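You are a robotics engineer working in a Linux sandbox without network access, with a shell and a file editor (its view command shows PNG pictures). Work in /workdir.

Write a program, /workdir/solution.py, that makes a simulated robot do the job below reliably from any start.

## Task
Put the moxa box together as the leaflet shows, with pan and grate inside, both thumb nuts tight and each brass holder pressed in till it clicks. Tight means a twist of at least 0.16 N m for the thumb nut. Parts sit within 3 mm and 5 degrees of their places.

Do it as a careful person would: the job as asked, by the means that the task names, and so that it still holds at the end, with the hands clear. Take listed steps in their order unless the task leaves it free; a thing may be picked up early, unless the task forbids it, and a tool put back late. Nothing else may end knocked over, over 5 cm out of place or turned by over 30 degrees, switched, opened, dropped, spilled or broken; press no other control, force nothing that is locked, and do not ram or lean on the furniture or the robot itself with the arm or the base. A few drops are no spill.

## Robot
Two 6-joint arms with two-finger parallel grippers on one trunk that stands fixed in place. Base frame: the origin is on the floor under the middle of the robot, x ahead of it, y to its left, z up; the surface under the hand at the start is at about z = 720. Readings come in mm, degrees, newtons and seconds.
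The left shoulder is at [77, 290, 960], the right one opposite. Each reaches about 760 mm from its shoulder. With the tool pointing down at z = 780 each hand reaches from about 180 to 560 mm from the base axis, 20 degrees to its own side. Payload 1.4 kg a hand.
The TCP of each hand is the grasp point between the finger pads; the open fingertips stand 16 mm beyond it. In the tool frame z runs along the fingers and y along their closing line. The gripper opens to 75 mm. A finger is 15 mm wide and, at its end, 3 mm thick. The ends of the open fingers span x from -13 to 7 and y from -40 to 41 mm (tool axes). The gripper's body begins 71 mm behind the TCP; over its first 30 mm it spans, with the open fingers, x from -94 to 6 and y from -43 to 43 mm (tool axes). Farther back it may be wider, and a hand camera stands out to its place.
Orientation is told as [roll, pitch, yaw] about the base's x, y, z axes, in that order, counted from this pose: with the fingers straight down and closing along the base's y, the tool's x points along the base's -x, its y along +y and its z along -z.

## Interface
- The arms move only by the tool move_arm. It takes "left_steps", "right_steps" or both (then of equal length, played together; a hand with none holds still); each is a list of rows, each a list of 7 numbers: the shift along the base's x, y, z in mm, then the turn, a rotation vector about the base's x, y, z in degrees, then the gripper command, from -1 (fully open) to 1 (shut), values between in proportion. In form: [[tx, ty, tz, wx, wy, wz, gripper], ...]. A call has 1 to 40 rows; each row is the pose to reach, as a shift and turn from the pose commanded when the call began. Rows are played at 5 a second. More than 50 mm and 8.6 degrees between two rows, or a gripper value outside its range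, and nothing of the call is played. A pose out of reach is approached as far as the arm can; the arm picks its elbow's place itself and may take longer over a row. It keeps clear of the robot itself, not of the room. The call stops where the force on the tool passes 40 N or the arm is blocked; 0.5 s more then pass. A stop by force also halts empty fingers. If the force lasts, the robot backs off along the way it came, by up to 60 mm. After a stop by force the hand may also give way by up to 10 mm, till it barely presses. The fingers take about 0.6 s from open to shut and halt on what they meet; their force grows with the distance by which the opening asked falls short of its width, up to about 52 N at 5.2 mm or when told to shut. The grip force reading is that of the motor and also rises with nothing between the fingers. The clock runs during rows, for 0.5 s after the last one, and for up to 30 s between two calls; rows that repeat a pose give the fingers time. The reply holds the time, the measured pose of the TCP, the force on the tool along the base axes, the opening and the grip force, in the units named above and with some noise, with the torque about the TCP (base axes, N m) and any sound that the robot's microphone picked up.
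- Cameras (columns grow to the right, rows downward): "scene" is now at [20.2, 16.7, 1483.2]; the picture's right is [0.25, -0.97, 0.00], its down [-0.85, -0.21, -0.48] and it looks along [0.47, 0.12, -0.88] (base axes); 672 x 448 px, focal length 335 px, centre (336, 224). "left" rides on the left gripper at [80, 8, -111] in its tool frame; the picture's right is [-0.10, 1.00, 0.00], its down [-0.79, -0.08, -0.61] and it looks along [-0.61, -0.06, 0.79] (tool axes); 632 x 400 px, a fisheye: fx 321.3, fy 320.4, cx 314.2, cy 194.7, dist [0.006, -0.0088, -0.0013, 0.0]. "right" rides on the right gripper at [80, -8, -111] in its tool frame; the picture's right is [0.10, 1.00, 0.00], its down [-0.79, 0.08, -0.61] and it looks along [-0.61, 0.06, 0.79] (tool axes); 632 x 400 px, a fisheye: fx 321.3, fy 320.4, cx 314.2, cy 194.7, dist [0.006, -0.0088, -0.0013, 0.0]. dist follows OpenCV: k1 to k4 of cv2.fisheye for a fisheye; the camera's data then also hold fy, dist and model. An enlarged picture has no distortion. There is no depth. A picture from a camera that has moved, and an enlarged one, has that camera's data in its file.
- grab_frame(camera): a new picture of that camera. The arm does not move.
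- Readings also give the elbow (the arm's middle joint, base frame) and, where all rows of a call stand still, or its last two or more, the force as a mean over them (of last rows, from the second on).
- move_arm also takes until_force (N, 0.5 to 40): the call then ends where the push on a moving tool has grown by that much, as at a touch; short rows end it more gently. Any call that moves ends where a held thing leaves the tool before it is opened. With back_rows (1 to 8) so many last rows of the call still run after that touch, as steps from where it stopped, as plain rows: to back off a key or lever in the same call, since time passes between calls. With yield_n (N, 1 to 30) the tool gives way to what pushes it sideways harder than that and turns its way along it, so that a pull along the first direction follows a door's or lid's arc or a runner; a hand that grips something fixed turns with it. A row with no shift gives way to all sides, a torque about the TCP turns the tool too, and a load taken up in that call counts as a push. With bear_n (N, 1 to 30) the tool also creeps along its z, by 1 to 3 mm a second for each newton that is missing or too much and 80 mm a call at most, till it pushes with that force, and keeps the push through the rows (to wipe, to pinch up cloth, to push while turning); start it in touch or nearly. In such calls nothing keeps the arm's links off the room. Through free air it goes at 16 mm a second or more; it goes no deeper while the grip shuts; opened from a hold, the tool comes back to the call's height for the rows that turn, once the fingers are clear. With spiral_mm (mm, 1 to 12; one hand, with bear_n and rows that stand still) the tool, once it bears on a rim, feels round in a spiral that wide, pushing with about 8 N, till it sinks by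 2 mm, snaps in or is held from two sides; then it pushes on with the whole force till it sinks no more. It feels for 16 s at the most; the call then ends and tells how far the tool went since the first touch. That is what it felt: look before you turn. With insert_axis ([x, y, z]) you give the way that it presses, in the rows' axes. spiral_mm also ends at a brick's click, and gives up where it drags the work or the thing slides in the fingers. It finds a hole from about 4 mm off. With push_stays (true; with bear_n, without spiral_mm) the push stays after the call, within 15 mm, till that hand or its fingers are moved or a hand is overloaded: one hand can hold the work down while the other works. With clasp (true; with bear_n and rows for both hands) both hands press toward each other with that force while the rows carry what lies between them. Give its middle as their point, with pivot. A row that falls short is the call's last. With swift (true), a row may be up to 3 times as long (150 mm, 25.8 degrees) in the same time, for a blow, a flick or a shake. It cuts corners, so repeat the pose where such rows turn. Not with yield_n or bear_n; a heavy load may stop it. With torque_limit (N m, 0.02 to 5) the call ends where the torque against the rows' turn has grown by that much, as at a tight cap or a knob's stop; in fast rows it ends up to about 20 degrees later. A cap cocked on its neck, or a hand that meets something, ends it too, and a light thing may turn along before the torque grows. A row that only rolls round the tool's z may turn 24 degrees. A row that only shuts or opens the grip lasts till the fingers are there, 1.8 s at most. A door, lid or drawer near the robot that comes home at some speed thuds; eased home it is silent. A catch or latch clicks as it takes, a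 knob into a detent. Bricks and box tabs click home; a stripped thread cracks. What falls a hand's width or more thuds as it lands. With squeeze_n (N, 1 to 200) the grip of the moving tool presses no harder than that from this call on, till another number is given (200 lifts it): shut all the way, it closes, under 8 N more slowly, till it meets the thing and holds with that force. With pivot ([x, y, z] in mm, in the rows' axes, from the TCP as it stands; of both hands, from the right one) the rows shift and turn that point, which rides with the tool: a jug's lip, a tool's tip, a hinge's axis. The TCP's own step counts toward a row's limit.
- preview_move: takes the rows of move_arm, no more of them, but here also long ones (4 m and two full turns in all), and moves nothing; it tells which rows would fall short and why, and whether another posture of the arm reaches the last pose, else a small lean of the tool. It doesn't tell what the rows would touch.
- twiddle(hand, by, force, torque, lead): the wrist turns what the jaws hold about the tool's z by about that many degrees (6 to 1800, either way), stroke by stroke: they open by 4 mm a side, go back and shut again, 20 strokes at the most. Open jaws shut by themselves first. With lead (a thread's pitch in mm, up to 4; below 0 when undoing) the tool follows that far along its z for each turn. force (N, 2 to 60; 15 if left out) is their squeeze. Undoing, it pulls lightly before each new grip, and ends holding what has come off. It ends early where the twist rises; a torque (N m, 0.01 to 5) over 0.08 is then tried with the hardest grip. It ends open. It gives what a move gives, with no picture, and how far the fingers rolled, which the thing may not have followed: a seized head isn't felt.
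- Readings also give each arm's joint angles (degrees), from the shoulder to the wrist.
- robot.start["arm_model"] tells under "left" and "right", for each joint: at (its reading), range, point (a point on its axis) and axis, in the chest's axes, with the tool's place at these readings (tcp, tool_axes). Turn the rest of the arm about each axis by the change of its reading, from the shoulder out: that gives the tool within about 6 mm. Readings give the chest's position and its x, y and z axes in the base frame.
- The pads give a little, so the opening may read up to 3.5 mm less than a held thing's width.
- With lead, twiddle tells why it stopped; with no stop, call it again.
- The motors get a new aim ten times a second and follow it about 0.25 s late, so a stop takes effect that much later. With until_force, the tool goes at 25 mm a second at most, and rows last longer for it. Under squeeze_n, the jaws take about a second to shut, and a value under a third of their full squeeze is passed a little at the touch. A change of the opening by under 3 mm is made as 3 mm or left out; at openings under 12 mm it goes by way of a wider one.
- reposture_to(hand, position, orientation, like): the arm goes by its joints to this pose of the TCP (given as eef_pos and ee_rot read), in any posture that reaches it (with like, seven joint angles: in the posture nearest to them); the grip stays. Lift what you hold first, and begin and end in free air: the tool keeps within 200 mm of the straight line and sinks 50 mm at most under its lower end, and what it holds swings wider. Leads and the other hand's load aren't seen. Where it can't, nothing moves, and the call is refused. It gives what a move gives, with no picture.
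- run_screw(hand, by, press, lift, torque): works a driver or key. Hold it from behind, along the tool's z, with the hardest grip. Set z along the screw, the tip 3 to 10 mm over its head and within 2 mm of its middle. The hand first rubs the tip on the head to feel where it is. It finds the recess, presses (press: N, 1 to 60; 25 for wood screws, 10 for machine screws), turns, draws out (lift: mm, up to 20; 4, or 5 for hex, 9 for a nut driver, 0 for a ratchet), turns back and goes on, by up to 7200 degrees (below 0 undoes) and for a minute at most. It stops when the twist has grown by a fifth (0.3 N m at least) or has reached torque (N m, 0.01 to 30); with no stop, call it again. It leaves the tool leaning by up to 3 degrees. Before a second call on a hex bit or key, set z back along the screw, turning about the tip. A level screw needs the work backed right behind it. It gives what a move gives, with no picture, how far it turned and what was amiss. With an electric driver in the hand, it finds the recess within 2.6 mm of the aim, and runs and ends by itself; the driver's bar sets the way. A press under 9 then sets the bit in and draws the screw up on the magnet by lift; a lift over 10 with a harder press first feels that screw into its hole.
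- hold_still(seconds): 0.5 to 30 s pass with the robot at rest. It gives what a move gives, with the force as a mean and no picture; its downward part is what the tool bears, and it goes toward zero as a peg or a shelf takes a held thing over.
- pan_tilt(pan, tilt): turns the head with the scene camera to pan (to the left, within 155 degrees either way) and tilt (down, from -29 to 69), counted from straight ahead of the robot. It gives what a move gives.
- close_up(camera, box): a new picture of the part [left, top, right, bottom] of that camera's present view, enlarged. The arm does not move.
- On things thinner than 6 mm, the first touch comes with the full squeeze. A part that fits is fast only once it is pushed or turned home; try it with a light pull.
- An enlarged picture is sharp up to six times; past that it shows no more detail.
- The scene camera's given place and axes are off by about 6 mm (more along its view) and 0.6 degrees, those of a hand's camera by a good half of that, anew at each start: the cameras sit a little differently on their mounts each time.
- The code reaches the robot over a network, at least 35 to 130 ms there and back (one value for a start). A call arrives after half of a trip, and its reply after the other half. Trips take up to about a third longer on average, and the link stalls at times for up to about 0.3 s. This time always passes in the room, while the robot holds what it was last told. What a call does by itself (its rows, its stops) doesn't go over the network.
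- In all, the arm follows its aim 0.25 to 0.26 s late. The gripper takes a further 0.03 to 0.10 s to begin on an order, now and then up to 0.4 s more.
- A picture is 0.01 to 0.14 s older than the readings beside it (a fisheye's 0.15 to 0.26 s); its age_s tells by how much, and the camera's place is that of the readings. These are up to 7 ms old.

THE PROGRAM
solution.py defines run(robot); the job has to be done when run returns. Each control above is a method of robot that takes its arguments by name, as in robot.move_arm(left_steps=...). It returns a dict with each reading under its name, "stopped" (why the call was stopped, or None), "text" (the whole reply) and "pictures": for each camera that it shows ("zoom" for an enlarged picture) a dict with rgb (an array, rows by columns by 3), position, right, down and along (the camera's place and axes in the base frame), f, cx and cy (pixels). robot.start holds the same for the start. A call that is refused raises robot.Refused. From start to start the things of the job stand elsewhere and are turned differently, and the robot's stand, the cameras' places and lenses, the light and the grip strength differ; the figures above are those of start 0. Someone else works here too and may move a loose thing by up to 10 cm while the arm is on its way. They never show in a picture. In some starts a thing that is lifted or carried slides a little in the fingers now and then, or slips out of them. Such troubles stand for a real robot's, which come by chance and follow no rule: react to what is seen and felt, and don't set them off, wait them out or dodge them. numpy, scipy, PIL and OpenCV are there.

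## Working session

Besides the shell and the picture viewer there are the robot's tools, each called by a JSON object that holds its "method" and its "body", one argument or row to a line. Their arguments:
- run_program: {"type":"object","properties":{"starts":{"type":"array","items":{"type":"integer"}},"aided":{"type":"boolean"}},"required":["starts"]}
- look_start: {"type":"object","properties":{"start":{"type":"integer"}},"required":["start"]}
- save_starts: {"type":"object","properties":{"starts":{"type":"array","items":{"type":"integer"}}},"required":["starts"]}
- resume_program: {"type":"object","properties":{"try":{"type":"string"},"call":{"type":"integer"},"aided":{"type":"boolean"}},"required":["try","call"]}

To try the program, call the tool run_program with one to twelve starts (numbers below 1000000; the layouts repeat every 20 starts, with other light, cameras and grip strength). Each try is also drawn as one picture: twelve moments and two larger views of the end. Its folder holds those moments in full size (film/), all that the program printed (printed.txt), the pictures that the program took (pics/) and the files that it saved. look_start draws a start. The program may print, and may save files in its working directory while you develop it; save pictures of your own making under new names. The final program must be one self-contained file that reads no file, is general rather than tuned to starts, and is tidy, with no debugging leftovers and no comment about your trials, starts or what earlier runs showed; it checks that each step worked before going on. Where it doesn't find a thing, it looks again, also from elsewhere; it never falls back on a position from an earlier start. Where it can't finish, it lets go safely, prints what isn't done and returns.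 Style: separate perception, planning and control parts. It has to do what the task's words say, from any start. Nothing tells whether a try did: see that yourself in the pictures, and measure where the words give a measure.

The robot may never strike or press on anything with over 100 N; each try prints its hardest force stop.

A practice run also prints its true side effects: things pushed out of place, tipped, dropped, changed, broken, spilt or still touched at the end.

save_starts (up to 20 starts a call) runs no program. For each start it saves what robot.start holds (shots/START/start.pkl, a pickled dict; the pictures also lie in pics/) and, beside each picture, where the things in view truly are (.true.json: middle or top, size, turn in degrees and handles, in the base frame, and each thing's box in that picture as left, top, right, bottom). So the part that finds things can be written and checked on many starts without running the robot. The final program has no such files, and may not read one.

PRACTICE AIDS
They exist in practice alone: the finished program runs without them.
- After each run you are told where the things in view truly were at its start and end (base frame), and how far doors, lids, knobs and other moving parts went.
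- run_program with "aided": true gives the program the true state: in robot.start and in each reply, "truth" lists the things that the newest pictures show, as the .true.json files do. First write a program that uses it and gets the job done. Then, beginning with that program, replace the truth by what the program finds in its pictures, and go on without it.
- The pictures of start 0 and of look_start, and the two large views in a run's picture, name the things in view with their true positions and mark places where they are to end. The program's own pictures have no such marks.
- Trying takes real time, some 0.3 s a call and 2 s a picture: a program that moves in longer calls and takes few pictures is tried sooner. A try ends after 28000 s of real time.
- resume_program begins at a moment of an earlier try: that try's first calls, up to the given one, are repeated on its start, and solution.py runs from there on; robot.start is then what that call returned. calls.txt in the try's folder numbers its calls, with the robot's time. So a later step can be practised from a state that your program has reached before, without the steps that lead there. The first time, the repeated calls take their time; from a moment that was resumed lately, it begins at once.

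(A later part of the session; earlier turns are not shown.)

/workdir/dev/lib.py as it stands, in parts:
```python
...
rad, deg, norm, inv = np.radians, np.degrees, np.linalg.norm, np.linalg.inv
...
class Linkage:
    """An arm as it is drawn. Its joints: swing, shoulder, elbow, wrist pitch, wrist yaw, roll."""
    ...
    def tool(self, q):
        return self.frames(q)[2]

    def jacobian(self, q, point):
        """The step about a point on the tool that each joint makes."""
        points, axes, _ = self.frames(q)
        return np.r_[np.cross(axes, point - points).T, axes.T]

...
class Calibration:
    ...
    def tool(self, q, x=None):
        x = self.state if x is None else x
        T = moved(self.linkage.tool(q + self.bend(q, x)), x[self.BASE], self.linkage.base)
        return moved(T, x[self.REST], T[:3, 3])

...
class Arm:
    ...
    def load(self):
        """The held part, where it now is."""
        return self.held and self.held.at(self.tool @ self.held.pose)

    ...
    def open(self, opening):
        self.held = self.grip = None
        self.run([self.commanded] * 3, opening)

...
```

```bash
cd /workdir; cat > dev/u18.py <<'EOF'
from util import *
import glob
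L=Linkage('left')
for f in sorted(glob.glob('runs/015*/set.pkl')):
    o=pickle.load(open(f,'rb'))
    for p in range(3):
        print(f,p,'up',deg([x for x in o if x[0]==p][0][3]))
        for s in 'ABCDE':
            x=[x for x in o if x[0]==p and x[1]==s];e=np.array([y[4] for y in x]);J=L.jacobian(x[0][2],L.tool(x[0][2])[:3,3]);c=e@J.T
            d=np.array([y[5]-y[4] for y in x if y[5] is not None])@J.T
            print(' ',s,'mean',deg(e.mean(0)),'sd',deg(e.std(0)),'xyz sd',c.std(0)[:3],'drift',d.mean(0)[:3].round(1))
EOF
python3 dev/u18.py
```

```text
runs/015_start1/set.pkl 0 up [ 0.    0.07 -2.86  2.78  0.    0.  ]
  A mean [-0.02 -0.15  0.19 -0.08 -0.03 -0.06] sd [0.12 0.23 0.58 0.4  0.13 0.1 ] xyz sd [0.67 0.94 1.85] drift [ 0.5 -0.3  2.4]
  B mean [-0.02 -0.06  0.05 -0.01 -0.01  0.03] sd [0.07 0.18 0.49 0.4  0.07 0.04] xyz sd [0.56 0.6  1.  ] drift [ 0.7 -0.1  3. ]
  C mean [-0.03  0.31 -0.06  0.2   0.   -0.05] sd [0.08 0.2  0.35 0.24 0.09 0.1 ] xyz sd [0.77 0.61 0.69] drift [0.4 0.3 1.5]
  D mean [ 0.15  0.15  0.17 -0.02  0.14  0.06] sd [0.08 0.23 0.5  0.38 0.1  0.12] xyz sd [0.41 0.76 0.86] drift [ 0.1 -1.6  2.4]
  E mean [0.14 0.21 0.04 0.07 0.12 0.09] sd [0.05 0.09 0.23 0.18 0.14 0.12] xyz sd [0.34 0.35 0.99] drift [ 0.1 -0.4  1.4]
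runs/015_start1/set.pkl 1 up [ 0.   -0.75 -1.61  2.35  0.    0.  ]
  A mean [-0.   -0.27 -0.18  0.24 -0.07 -0.02] sd [0.06 0.16 0.16 0.16 0.15 0.06] xyz sd [0.46 0.65 1.16] drift [0.3 0.1 1.6]
  B mean [-0.04 -0.33  0.19 -0.06 -0.05 -0.01] sd [0.08 0.11 0.22 0.27 0.07 0.1 ] xyz sd [0.41 0.65 0.69] drift [-0.   0.1  0.1]
  C mean [-0.07 -0.43  0.06  0.01 -0.01 -0.03] sd [0.11 0.15 0.17 0.11 0.13 0.1 ] xyz sd [0.51 0.76 1.28] drift [0.2 0.1 0.4]
  D mean [ 0.14 -0.36  0.07 -0.02 -0.01  0.09] sd [0.1  0.07 0.27 0.23 0.23 0.16] xyz sd [0.57 0.76 0.99] drift [-0.8 -0.5  0.3]
  E mean [ 0.1  -0.34 -0.09  0.18  0.1   0.1 ] sd [0.06 0.04 0.14 0.1  0.12 0.14] xyz sd [0.39 0.46 0.48] drift [-0.2 -0.6 -0.2]
runs/015_start1/set.pkl 2 up [ 0.   -0.88 -1.66  2.54  0.    0.  ]
  A mean [ 0.02 -0.26 -0.15  0.13  0.05 -0.02] sd [0.06 0.1  0.23 0.16 0.08 0.15] xyz sd [0.43 0.7  0.57] drift [-0.2 -0.2  0.4]
  B mean [-0.03 -0.3   0.01  0.1   0.01  0.07] sd [0.08 0.16 0.17 0.22 0.13 0.07] xyz sd [0.5  0.71 0.74] drift [-0.   0.2  0.7]
  C mean [-0.05 -0.4   0.22 -0.08  0.08 -0.04] sd [0.11 0.19 0.21 0.16 0.13 0.13] xyz sd [0.47 0.88 1.01] drift [ 0.8 -0.2  0.9]
  D mean [ 0.07 -0.36  0.09 -0.07  0.2  -0.  ] sd [0.08 0.07 0.12 0.17 0.1  0.04] xyz sd [0.33 0.31 0.54] drift [ 0.3 -0.1  0.4]
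  E mean [ 0.06 -0.34 -0.03  0.13  0.25  0.03] sd [0.04 0.09 0.12 0.13 0.1  0.12] xyz sd [0.26 0.33 0.35] drift [-0.1 -0.4  0.1]
runs/015_start4/set.pkl 0 up [ 0.    0.07 -2.86  2.78  0.    0.  ]
  A mean [-0.07  0.08 -0.35  0.38  0.03 -0.04] sd [0.08 0.21 0.43 0.34 0.12 0.11] xyz sd [0.51 0.62 1.88] drift [ 0.3 -0.1  1.5]
  B mean [-0.01 -0.   -0.04  0.21  0.03  0.01] sd [0.11 0.2  0.58 0.4  0.09 0.1 ] xyz sd [0.56 0.98 1.65] drift [1.1 0.3 3.1]
  C mean [-0.01  0.54 -0.53  0.55 -0.01 -0.  ] sd [0.07 0.13 0.2  0.21 0.08 0.07] xyz sd [0.41 0.66 0.69] drift [ 0.4 -0.4  3.1]
  D mean [ 0.07  0.34 -0.31  0.35  0.26  0.12] sd [0.08 0.09 0.16 0.21 0.11 0.1 ] xyz sd [0.49 0.55 1.16] drift [-0.9 -0.   0.1]
  E mean [ 0.12  0.33 -0.24  0.31  0.17  0.04] sd [0.09 0.14 0.37 0.31 0.1  0.13] xyz sd [0.39 0.61 1.02] drift [ 0.9 -1.   4. ]
runs/015_start4/set.pkl 1 up [ 0.   -0.75 -1.61  2.35  0.    0.  ]
  A mean [ 0.04 -0.38 -0.    0.15 -0.04  0.02] sd [0.06 0.14 0.18 0.24 0.06 0.11] xyz sd [0.37 0.6  1.1 ] drift [0.3 0.  0.7]
  B mean [ 0.01 -0.25 -0.24  0.33 -0.03  0.04] sd [0.13 0.08 0.2  0.19 0.17 0.11] xyz sd [0.57 0.91 1.06] drift [-0.  -0.5 -0.1]
  C mean [-0.01 -0.41  0.01  0.1   0.05 -0.  ] sd [0.07 0.15 0.25 0.25 0.11 0.09] xyz sd [0.38 0.52 0.63] drift [-0.2  0.4  0.3]
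  D mean [ 0.07 -0.32 -0.12  0.23  0.2   0.19] sd [0.07 0.08 0.2  0.27 0.15 0.05] xyz sd [0.33 0.34 0.55] drift [ 0.1 -0.4  0.6]
  E mean [ 0.11 -0.27 -0.14  0.27  0.07  0.1 ] sd [0.06 0.08 0.11 0.12 0.16 0.14] xyz sd [0.24 0.36 0.67] drift [-0.1 -0.2  0. ]
runs/015_start4/set.pkl 2 up [ 0.   -0.88 -1.66  2.54  0.    0.  ]
  A mean [-0.01 -0.26 -0.25  0.35  0.05  0.04] sd [0.06 0.09 0.18 0.23 0.06 0.12] xyz sd [0.3  0.38 0.32] drift [-0.1  0.3  0.1]
  B mean [ 0.03 -0.25 -0.19  0.33 -0.04  0.09] sd [0.1  0.09 0.1  0.11 0.09 0.1 ] xyz sd [0.71 0.49 0.56] drift [ 0.  -0.2  0.1]
  C mean [-0.02 -0.47  0.19 -0.06  0.06  0.02] sd [0.11 0.14 0.16 0.17 0.06 0.09] xyz sd [0.57 0.83 0.68] drift [ 0.6 -0.5  0.1]
  D mean [ 0.04 -0.22 -0.09  0.16  0.29  0.06] sd [0.12 0.08 0.18 0.1  0.18 0.13] xyz sd [0.41 0.69 0.54] drift [ 0.2 -0.5  1.8]
  E mean [ 0.13 -0.2  -0.15  0.24  0.23  0.13] sd [0.08 0.08 0.12 0.14 0.09 0.06] xyz sd [0.4  0.4  0.45] drift [ 0.3 -0.5  1.2]
```

```bash
cd /workdir && ls && ls src dev tools runs && wc -l src/*.py
```

```text
dev
pics
runs
shots
solution.py
src
start0
tools
v
dev:
__pycache__
base.py
dims.pkl
fake.py
harness.py
kin0.py
lib.py
man.py
obs.pkl
poses5.pkl
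t1.py
t2.py
t3.py
t4.py
t5.py
t6.py
t7.py
t8.py
t9.py
tri.py
u1.py
u10.py
u11.py
u12.py
u13.py
u14.py
u15.py
u16.py
u17.py
u18.py
u2.py
u3.py
u4.py
u5.py
u6.py
u7.py
u8.py
u9.py
util.py
views6.pkl

runs:
002_start1
003_start0
004_start0
005_start0
006_start0
007_start1
007_start26
007_start5
008_start5
008_start7
009_start0
009_start1
009_start11
009_start12
009_start13
009_start14
009_start17
009_start18
009_start2
009_start3
009_start4
009_start6
010_start1
011_start1
012_start1
013_start1
014_start1
014_start4
015_start1
015_start4

src:
00_head.py
10_geometry.py
20_kit.py
25_robot.py
30_fit.py
35_calibration.py
40_survey.py
45_inspect.py
50_planning.py
60_control.py
65_skills.py
70_job.py

tools:
build.py
ed.py
mont.py
   14 src/00_head.py
  340 src/10_geometry.py
  118 src/20_kit.py
  113 src/25_robot.py
  222 src/30_fit.py
  174 src/35_calibration.py
  235 src/40_survey.py
   41 src/45_inspect.py
  318 src/50_planning.py
  128 src/60_control.py
  121 src/65_skills.py
   53 src/70_job.py
 1877 total
```

```bash
cd /workdir && cat src/00_head.py src/10_geometry.py src/20_kit.py
```

```text
"""Puts the moxa box together: pan, grate, lid, two thumb nuts, four brass holders, four sticks.

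Lengths are in mm, forces in N and angles in radians, unless a name or comment says degrees.
The parts of this file, in order: geometry, the kit, perception, planning, control, the job.
"""
import functools
import itertools
from dataclasses import dataclass, replace

import cv2
import numpy as np
from scipy.optimize import linprog
from scipy.spatial.transform import Rotation


# ======================================================================================
# Geometry
# ======================================================================================

rad, deg, norm, inv = np.radians, np.degrees, np.linalg.norm, np.linalg.inv
UP = np.array([0.0, 0.0, 1.0])


def unit(v):
    return v / np.maximum(norm(v, axis=-1, keepdims=True), 1e-9)


def rot_x(a):
    c, s = np.cos(a), np.sin(a)
    return np.array([[1, 0, 0], [0, c, -s], [0, s, c]])


def rot_y(a):
    c, s = np.cos(a), np.sin(a)
    return np.array([[c, 0, s], [0, 1, 0], [-s, 0, c]])


def rot_z(a):
    c, s = np.cos(a), np.sin(a)
    return np.array([[c, -s, 0], [s, c, 0], [0, 0, 1]])


def rot_of(vector):
    return cv2.Rodrigues(np.asarray(vector, float))[0]


def rot_vector(R):
    return Rotation.from_matrix(R).as_rotvec()


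def rot_between(a, b):
    """The smallest rotation that takes the direction a to the direction b."""
    axis = np.cross(a, b)
    return rot_of(unit(axis) * np.arctan2(norm(axis), a @ b))


def angle_between(a, b):
    return np.arctan2(norm(np.cross(a, b)), a @ b)


def wrap(angle, period=2 * np.pi):
    return (angle + period / 2) % period - period / 2


def pose(R=None, at=(0, 0, 0)):
    T = np.eye(4)
    if R is not None:
        T[:3, :3] = R
    T[:3, 3] = at
    return T


def apply(T, points):
    return np.asarray(points, float) @ T[:3, :3].T + T[:3, 3]


def shifted(T, by):
    return pose(T[:3, :3], T[:3, 3] + by)


def turned(T, R, about):
    """The pose T turned by R about a point."""
    return pose(R @ T[:3, :3], about + R @ (T[:3, 3] - about))


def moved(T, step, about):
    """The pose T after a step: a shift, and a rotation vector about a point."""
    return shifted(turned(T, rot_of(step[3:]), about), step[:3])


def step_between(A, B, about):
    """The step about a point that takes the pose A to the pose B."""
    D = B @ inv(A)
    return np.r_[apply(D, about) - about, rot_vector(D[:3, :3])]


def between(A, B, t):
    return moved(A, t * step_between(A, B, A[:3, 3]), A[:3, 3])


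def heading(v):
    return np.arctan2(v[1], v[0])


def spread(length, spacing, least=1):
    """Fractions that lie evenly along a length."""
    n = max(least, int(length / spacing))
    return (np.arange(n) + 0.5) / n


def line(a, b, spacing):
    """Points along a straight edge, and its direction at each."""
    t = spread(norm(b - a), spacing)[:, None]
    return a + t * (b - a), np.tile(unit(b - a), (len(t), 1))


def stacked(groups):
    """Joins tuples of arrays, column by column."""
    return [np.concatenate(column) for column in zip(*groups)]


class Rect:
    """A rectangular outline in a plane."""

    def __init__(self, size_x, size_y, x=0.0, y=0.0):
        self.half = np.array([size_x, size_y]) / 2
        self.centre = np.array([x, y], float)
        self.reach = norm(self.half)

    def distance(self, xy):
        d = np.abs(xy - self.centre) - self.half
        return norm(np.maximum(d, 0), axis=-1) + np.minimum(d.max(-1), 0)

    def normal(self, xy):
        p = xy - self.centre
        return np.sign(p) * np.eye(2)[(np.abs(p) - self.half).argmax(-1)]

    def span(self, origin, rays):
        """Where rays enter and leave the outline."""
        a = (self.centre - self.half - origin) / rays
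        b = (self.centre + self.half - origin) / rays
        return np.minimum(a, b).max(-1), np.maximum(a, b).min(-1)

    def uprights(self, eye):
        """Where a solid with this outline shows upright edges."""
        return self.centre + self.half * np.array([[1, 1], [-1, 1], [-1, -1], [1, -1]])

    def rim(self, spacing):
        """Points along the outline, and its direction at each."""
        corners = self.uprights(None)
        return stacked(line(a, b, spacing) for a, b in zip(corners, np.roll(corners, -1, 0)))


class Disc:
    """A round outline in a plane."""

    def __init__(self, diameter, x=0.0, y=0.0):
        self.reach = diameter / 2
        self.centre = np.array([x, y], float)

    def distance(self, xy):
        return norm(xy - self.centre, axis=-1) - self.reach

    def normal(self, xy):
        return unit(xy - self.centre)

    def span(self, origin, rays):
        p = origin - self.centre
        a, b = (rays * rays).sum(-1), rays @ p
        square = b * b - a * (p @ p - self.reach ** 2)
        root = np.sqrt(np.maximum(square, 0))
        return np.where(square > 0, (-b - root) / a, np.inf), np.where(square > 0, (-b + root) / a, -np.inf)

    def uprights(self, eye):
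        to_eye = eye - self.centre
        if norm(to_eye) <= self.reach:
            return np.zeros((0, 2))
        a = heading(to_eye) + np.array([-1, 1]) * np.arccos(self.reach / norm(to_eye))
        return self.centre + self.reach * np.c_[np.cos(a), np.sin(a)]

    def rim(self, spacing):
        a = 2 * np.pi * spread(2 * np.pi * self.reach, spacing, least=10)
        return self.centre + self.reach * np.c_[np.cos(a), np.sin(a)], np.c_[-np.sin(a), np.cos(a)]


def raised(xy, z):
    return np.c_[xy, np.broadcast_to(z, len(xy))]


def slab_distance(side, z, low, high):
    """The distance from an upright solid, given the distance from its outline."""
    end = np.maximum(low - z, z - high)
    return np.hypot(np.maximum(side, 0), np.maximum(end, 0)) + np.minimum(np.maximum(side, end), 0)


@dataclass(eq=False)
class Prism:
    """An outline drawn up from low to high, with holes right through it."""
    outline: object
    low: float
    high: float
    finish: tuple
    holes: tuple = ()
    sharp: bool = True          # whether its edges are exact enough to measure by

    def distance(self, points):
        side = self.outline.distance(points[..., :2])
        for hole in self.holes:
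            side = np.maximum(side, -hole.distance(points[..., :2]))
        return slab_distance(side, points[..., 2], self.low, self.high)

    def hit(self, origin, rays):
        """How far each ray goes till it meets the solid, and the normal and finish there."""
        a, b = (self.low - origin[2]) / rays[:, 2], (self.high - origin[2]) / rays[:, 2]
        enter, leave = self.outline.span(origin[:2], rays[:, :2])
        near, far = np.maximum(np.minimum(a, b), enter), np.minimum(np.maximum(a, b), leave)
        met = np.flatnonzero((near < far) & (near > 0))
        depth, normals = np.full(len(rays), np.inf), np.zeros((len(rays), 3))
        if len(met):
            rays, near, far, side = rays[met], near[met], far[met], near[met] == enter[met]
            facing = np.outer(-np.sign(rays[:, 2]) * ~side, UP)
            facing[side, :2] = self.outline.normal(origin[:2] + near[side, None] * rays[side, :2])
            for hole in self.holes:
                enter, leave = hole.span(origin[:2], rays[:, :2])
                inside = (enter <= near) & (near <= leave)
                near = np.where(inside, leave, near)
                facing[inside] = raised(-hole.normal(origin[:2] + near[inside, None] * rays[inside, :2]), 0)
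            depth[met], normals[met] = np.where(near < far, near, np.inf), facing
        return depth, normals, np.broadcast_to(self.finish, (len(depth), 4))

    def edges(self, eye, spacing):
        """Points on all edges that may show from the eye, and the edge's direction at each."""
        for outline in (self.outline, *self.holes):
            xy, direction = outline.rim(spacing)
            yield raised(xy, self.low), raised(direction, 0)
            yield raised(xy, self.high), raised(direction, 0)
            for corner in outline.uprights(eye[:2]):
                yield line(np.r_[corner, self.low], np.r_[corner, self.high], spacing)

    def skin(self, spacing):
        xy = self.outline.rim(spacing)[0]
        return np.vstack([raised(xy, self.low), raised(xy, self.high)])


class Lathe:
    """A turned solid. Its profile lists (radius, z, finish up to the next point): out, up and back in."""
    sharp = True

    def __init__(self, profile, x=0.0, y=0.0):
        self.corners = np.array([p[:2] for p in profile], float)
        self.finishes = np.array([p[2] for p in profile[:-1]], float)
        self.starts, self.runs = self.corners[:-1], np.diff(self.corners, axis=0)
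        self.normals = unit(self.runs[:, ::-1] * [1, -1])
        self.levels = (self.normals * self.starts).sum(1)
        self.low, self.high = self.corners[:, 1].min(), self.corners[:, 1].max()
        self.outline = Disc(2 * self.corners[:, 0].max(), x, y)
        self.origin = np.array([x, y, 0.0])
        self.drums = [(max(a[0], b[0]), a[1], b[1]) for a, b in zip(self.corners, self.corners[1:]) if b[1] > a[1]]

    def distance(self, points):
        """The distance from the solid with its bore filled."""
        r = norm(points[..., :2] - self.origin[:2], axis=-1)
        return np.min([slab_distance(r - radius, points[..., 2], *ends) for radius, *ends in self.drums], axis=0)

    def hit(self, origin, rays):
        o, (nr, nz) = origin - self.origin, self.normals.T
        rest, climb = self.levels - nz * o[2], nz * rays[:, 2:]
        a = nr ** 2 * (rays[:, :2] ** 2).sum(1, keepdims=True) - climb ** 2
        b = nr ** 2 * (rays[:, :2] @ o[:2])[:, None] + climb * rest
        root = np.sqrt(np.maximum(b * b - a * (nr ** 2 * (o[:2] @ o[:2]) - rest ** 2), 0))
        t = np.stack([-b - root, -b + root], 1) / a[:, None]
        x, y, z = (o[k] + t * rays[:, k, None, None] for k in range(3))
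        dr, dz = np.hypot(x, y) - self.starts[:, 0], z - self.starts[:, 1]
        share = (dr * self.runs[:, 0] + dz * self.runs[:, 1]) / (self.runs ** 2).sum(1)
        t = np.where((np.abs(dr * nr + dz * nz) < 1e-3) & (np.abs(share - 0.5) <= 0.5) & (t > 0), t, np.inf).min(1)
        depth, face = t.min(1), t.argmin(1)
        outward = unit(o[:2] + np.minimum(depth, 1e4)[:, None] * rays[:, :2])
        return depth, np.c_[outward * nr[face, None], nz[face]], self.finishes[face]

    def edges(self, eye, spacing):
        for r, z in self.corners[self.corners[:, 0] > 0]:
            xy, direction = Disc(2 * r).rim(spacing)
            yield self.origin + raised(xy, z), raised(direction, 0)
        eye = eye - self.origin
        for start, run, (nr, nz), level in zip(self.starts, self.runs, self.normals, self.levels):
            if abs(level - nz * eye[2]) < nr * norm(eye[:2]):
                for a in heading(eye) + np.array([-1, 1]) * np.arccos((level - nz * eye[2]) / nr / norm(eye[:2])):
                    yield line(*(self.origin + rot_z(a) @ [r, 0, z] for r, z in (start, start + run)), spacing)

    def skin(self, spacing):
        return self.origin + np.vstack([raised(Disc(2 * r).rim(spacing)[0], z) for r, low, high in self.drums
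                                        for z in np.linspace(low, high, 2 + int((high - low) / spacing))])


class Shape:
    """A rigid thing made of solids; its z is up and its origin under its middle."""

    def __init__(self, name, *solids):
        self.name, self.solids = name, solids
        low, self.height = min(s.low for s in solids), max(s.high for s in solids)
        self.middle = UP * (low + self.height) / 2
        self.radius = max(norm(s.outline.centre) + s.outline.reach for s in solids)
        self.reach = np.hypot(self.radius, (self.height - low) / 2)
        self.round = all(isinstance(s, Lathe) for s in solids)
        self.skin = np.vstack([s.skin(max(6.0, self.radius / 12)) for s in solids])


@dataclass(eq=False)
class Body:
    """A shape at a pose."""
    shape: Shape
    pose: np.ndarray

    @property
    def middle(self):
        return apply(self.pose, self.shape.middle)

    @property
    def axis(self):
        return self.pose[:3, 2]

    @property
    def tilt(self):
        return angle_between(self.axis, UP)

    @property
    def skin(self):
        return apply(self.pose, self.shape.skin)

    def at(self, T):
        return Body(self.shape, T)

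    def distance(self, points):
        local = (points - self.pose[:3, 3]) @ self.pose[:3, :3]
        return np.min([s.distance(local) for s in self.shape.solids], axis=0)


def cast(bodies, eye, rays):
    """What unit rays from the eye meet: depth, shaded finish and the body's index (-1: nothing)."""
    depth, look, index = np.full(len(rays), np.inf), np.zeros((len(rays), 4)), np.full(len(rays), -1)
    for i, body in enumerate(bodies):
        to_middle = body.middle - eye
        near = np.flatnonzero(to_middle @ to_middle - (rays @ to_middle) ** 2 < body.shape.reach ** 2)
        if not len(near):
            continue
        R = body.pose[:3, :3]
        origin, local = (eye - body.pose[:3, 3]) @ R, rays[near] @ R + 1e-12
        for solid in body.shape.solids:
            t, normals, finishes = solid.hit(origin, local)
            first = t < depth[near]
            k = near[first]
            depth[k], index[k], look[k] = t[first], i, finishes[first]
            look[k, :3] *= 0.62 + 0.38 * np.maximum(normals[first] @ R[2], -0.5)[:, None]
    return depth, look, index


# ======================================================================================
# The kit: what each thing looks like, and where it belongs
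# ======================================================================================

# A finish is red, green, blue and gloss; a glossy face may look brighter or darker than its colour.
WOOD, BEECH, WALNUT = (240, 190, 108, 0), (232, 186, 132, 0), (115, 68, 48, 0)
GREEN, WHITE, BLACK, FLUTED = (148, 163, 135, 0), (232, 227, 216, 0), (60, 57, 57, 0), (34, 33, 33, 0)
PAPER, BAND, HERB = (255, 250, 228, 0), (50, 115, 70, 0), (160, 148, 95, 0)
STEEL, BRASS = (205, 201, 192, 0.7), (200, 146, 30, 0.45)

HOLES = [(33, -40), (33, 40), (-33, 40), (-33, -40)]        # for the holders, from the box's middle; far ones first
STUDS = [(0, -79), (0, 79)]


def peg(diameter, low, high, finish, x=0.0, y=0.0):
    return Lathe([(diameter / 2, low, finish), (diameter / 2, high, finish), (0, high, None)], x, y)


def plain(finish, *profile):
    return Lathe([(r, z, finish) for r, z in profile])


BOOTH = Shape("booth", Prism(Rect(1400, 1290), -30, 0, WHITE, sharp=False),
              *[Prism(Rect(1400, 20, 0, y), -30, 900, WHITE, sharp=False) for y in (-650, 650)])
BOARD = Shape("board", Prism(Rect(320, 860), 0, 14, GREEN))
CLEATS = Shape("cleats", *[Prism(Rect(10, 144, x, 0), 0, 8, BEECH) for x in (-69.5, 69.5)],
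               *[Prism(Rect(92, 10, 0, y), 0, 8, BEECH) for y in (-95.5, 95.5)])
STAND = Shape("stand", Prism(Disc(37), 0, 18, BEECH, (Disc(21),)))
BOX = Shape("box", Prism(Rect(128, 180), 0, 8, WOOD, (Rect(76, 104),)),
            Prism(Rect(128, 180), 8, 28, WOOD, (Rect(92, 120),)),
            Prism(Rect(128, 180), 28, 60, WOOD, (Rect(108, 136),)),
            *[peg(6, 60, 82, STEEL, *xy) for xy in STUDS])
PAN = Shape("pan", Prism(Rect(90, 118), 0, 4, STEEL, (Rect(80, 108),)), Prism(Rect(80, 108), 0, 2, STEEL),
            peg(16, 2, 18, STEEL))
GRATE = Shape("grate", Prism(Rect(106, 134), 0, 4, BLACK), peg(16, 4, 18, BLACK))
LID = Shape("lid", Prism(Rect(128, 180), 0, 10, WOOD, (*[Disc(25.5, *xy) for xy in HOLES],
                                                       *[Disc(8, *xy) for xy in STUDS])), peg(22, 10, 36, WALNUT))
NUT = Shape("thumb nut", Lathe([(0, 0, BLACK), (12.2, 0, FLUTED), (12.4, 15.7, FLUTED), (10.5, 18, BLACK),
                                (0, 18, None)]))
HOLDER = Shape("brass holder", plain(BRASS, (9.5, 0), (10.5, 0), (12, 2), (12, 18), (15.5, 18), (15.5, 31),
                                     (14.5, 32), (11.5, 32), (9.5, 27), (9.5, 0)))
STICK = Shape("moxa stick", Lathe([(0, 0, HERB), (9, 0, PAPER), (9, 17, BAND), (9, 22, PAPER), (9, 68, BAND),
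                                   (9, 73, PAPER), (9, 90, HERB), (0, 90, None)]))

PLATES = (PAN, GRATE, LID)
COUNTS = {PAN: 1, GRATE: 1, LID: 1, NUT: 2, HOLDER: 4, STICK: 4}


@dataclass(eq=False)
class Seat:
    """The place of one part: on the box, or on the part that fills another seat."""
    shape: Shape
    place: tuple
    depth: float                # how far the part goes in after it first meets the seat
    host: "Seat" = None
    part: Body = None
    done: bool = False

    @property
    def hover(self):
        """How far above its place the part is held for a look at both."""
        return self.depth + (42 if self.shape is PAN else 14)


class Scene:
    """The work board with what is fixed to it, the parts that are seated, and those that lie about."""

    def __init__(self, board_pose):
        self.pose = board_pose
        self.booth = Body(BOOTH, board_pose)
        self.board = Body(BOARD, board_pose)
        self.box = Body(BOX, board_pose @ pose(at=(80, 0, 14)))
        self.stands = [Body(STAND, board_pose @ pose(at=(-10, -205 - 63 * i, 14))) for i in range(4)]
        self.fixtures = [self.board, Body(CLEATS, self.box.pose), self.box, *self.stands]
        self.loose = []
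        lid = Seat(LID, (0, 0, 60), 22)
        holders = [Seat(HOLDER, (*xy, -8), 18, lid) for xy in HOLES]
        self.seats = [Seat(PAN, (0, 0, 8), 20), Seat(GRATE, (0, 0, 28), 32), lid,
                      *[Seat(NUT, (*xy, 70), 12) for xy in STUDS], *holders,
                      *[Seat(STICK, (0, 0, 2), 30, holder) for holder in holders]]

    @property
    def seated(self):
        return [seat.part for seat in self.seats if seat.part]

    def bodies(self, *but):
        return [b for b in (self.booth, *self.fixtures, *self.seated, *self.loose) if b not in but]

    def host(self, seat):
        return seat.host.part if seat.host else self.box

    def goal(self, seat):
        return Body(seat.shape, self.host(seat).pose @ pose(at=seat.place))

    def missing(self, shape):
        return COUNTS[shape] - sum(body.shape is shape for body in self.bodies())

    def stand_of(self, body):
        """The stand that a stick is in, or None."""
        return next((stand for stand in self.stands if body.distance(stand.middle) < 0), None)

    def note(self, body):
        """Adds a loose part, unless all of its kind are known or its place is taken."""
        if self.missing(body.shape) and self.has_room(body):
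            self.loose.append(body)
        return body in self.loose

    def has_room(self, body, *but):
        return all(other.distance(body.middle) > 2 and np.mean(other.distance(body.skin) < -3) < 0.25
                   for other in self.bodies(*but))

    def heights(self, points, *but):
        """The height of the topmost surface under or over each point."""
        eye = points.mean(0) + 1e5 * UP
        rays = unit(points - eye)
        return np.maximum(eye[2] + cast(self.bodies(*but), eye, rays)[0] * rays[:, 2], self.pose[2, 3])
```

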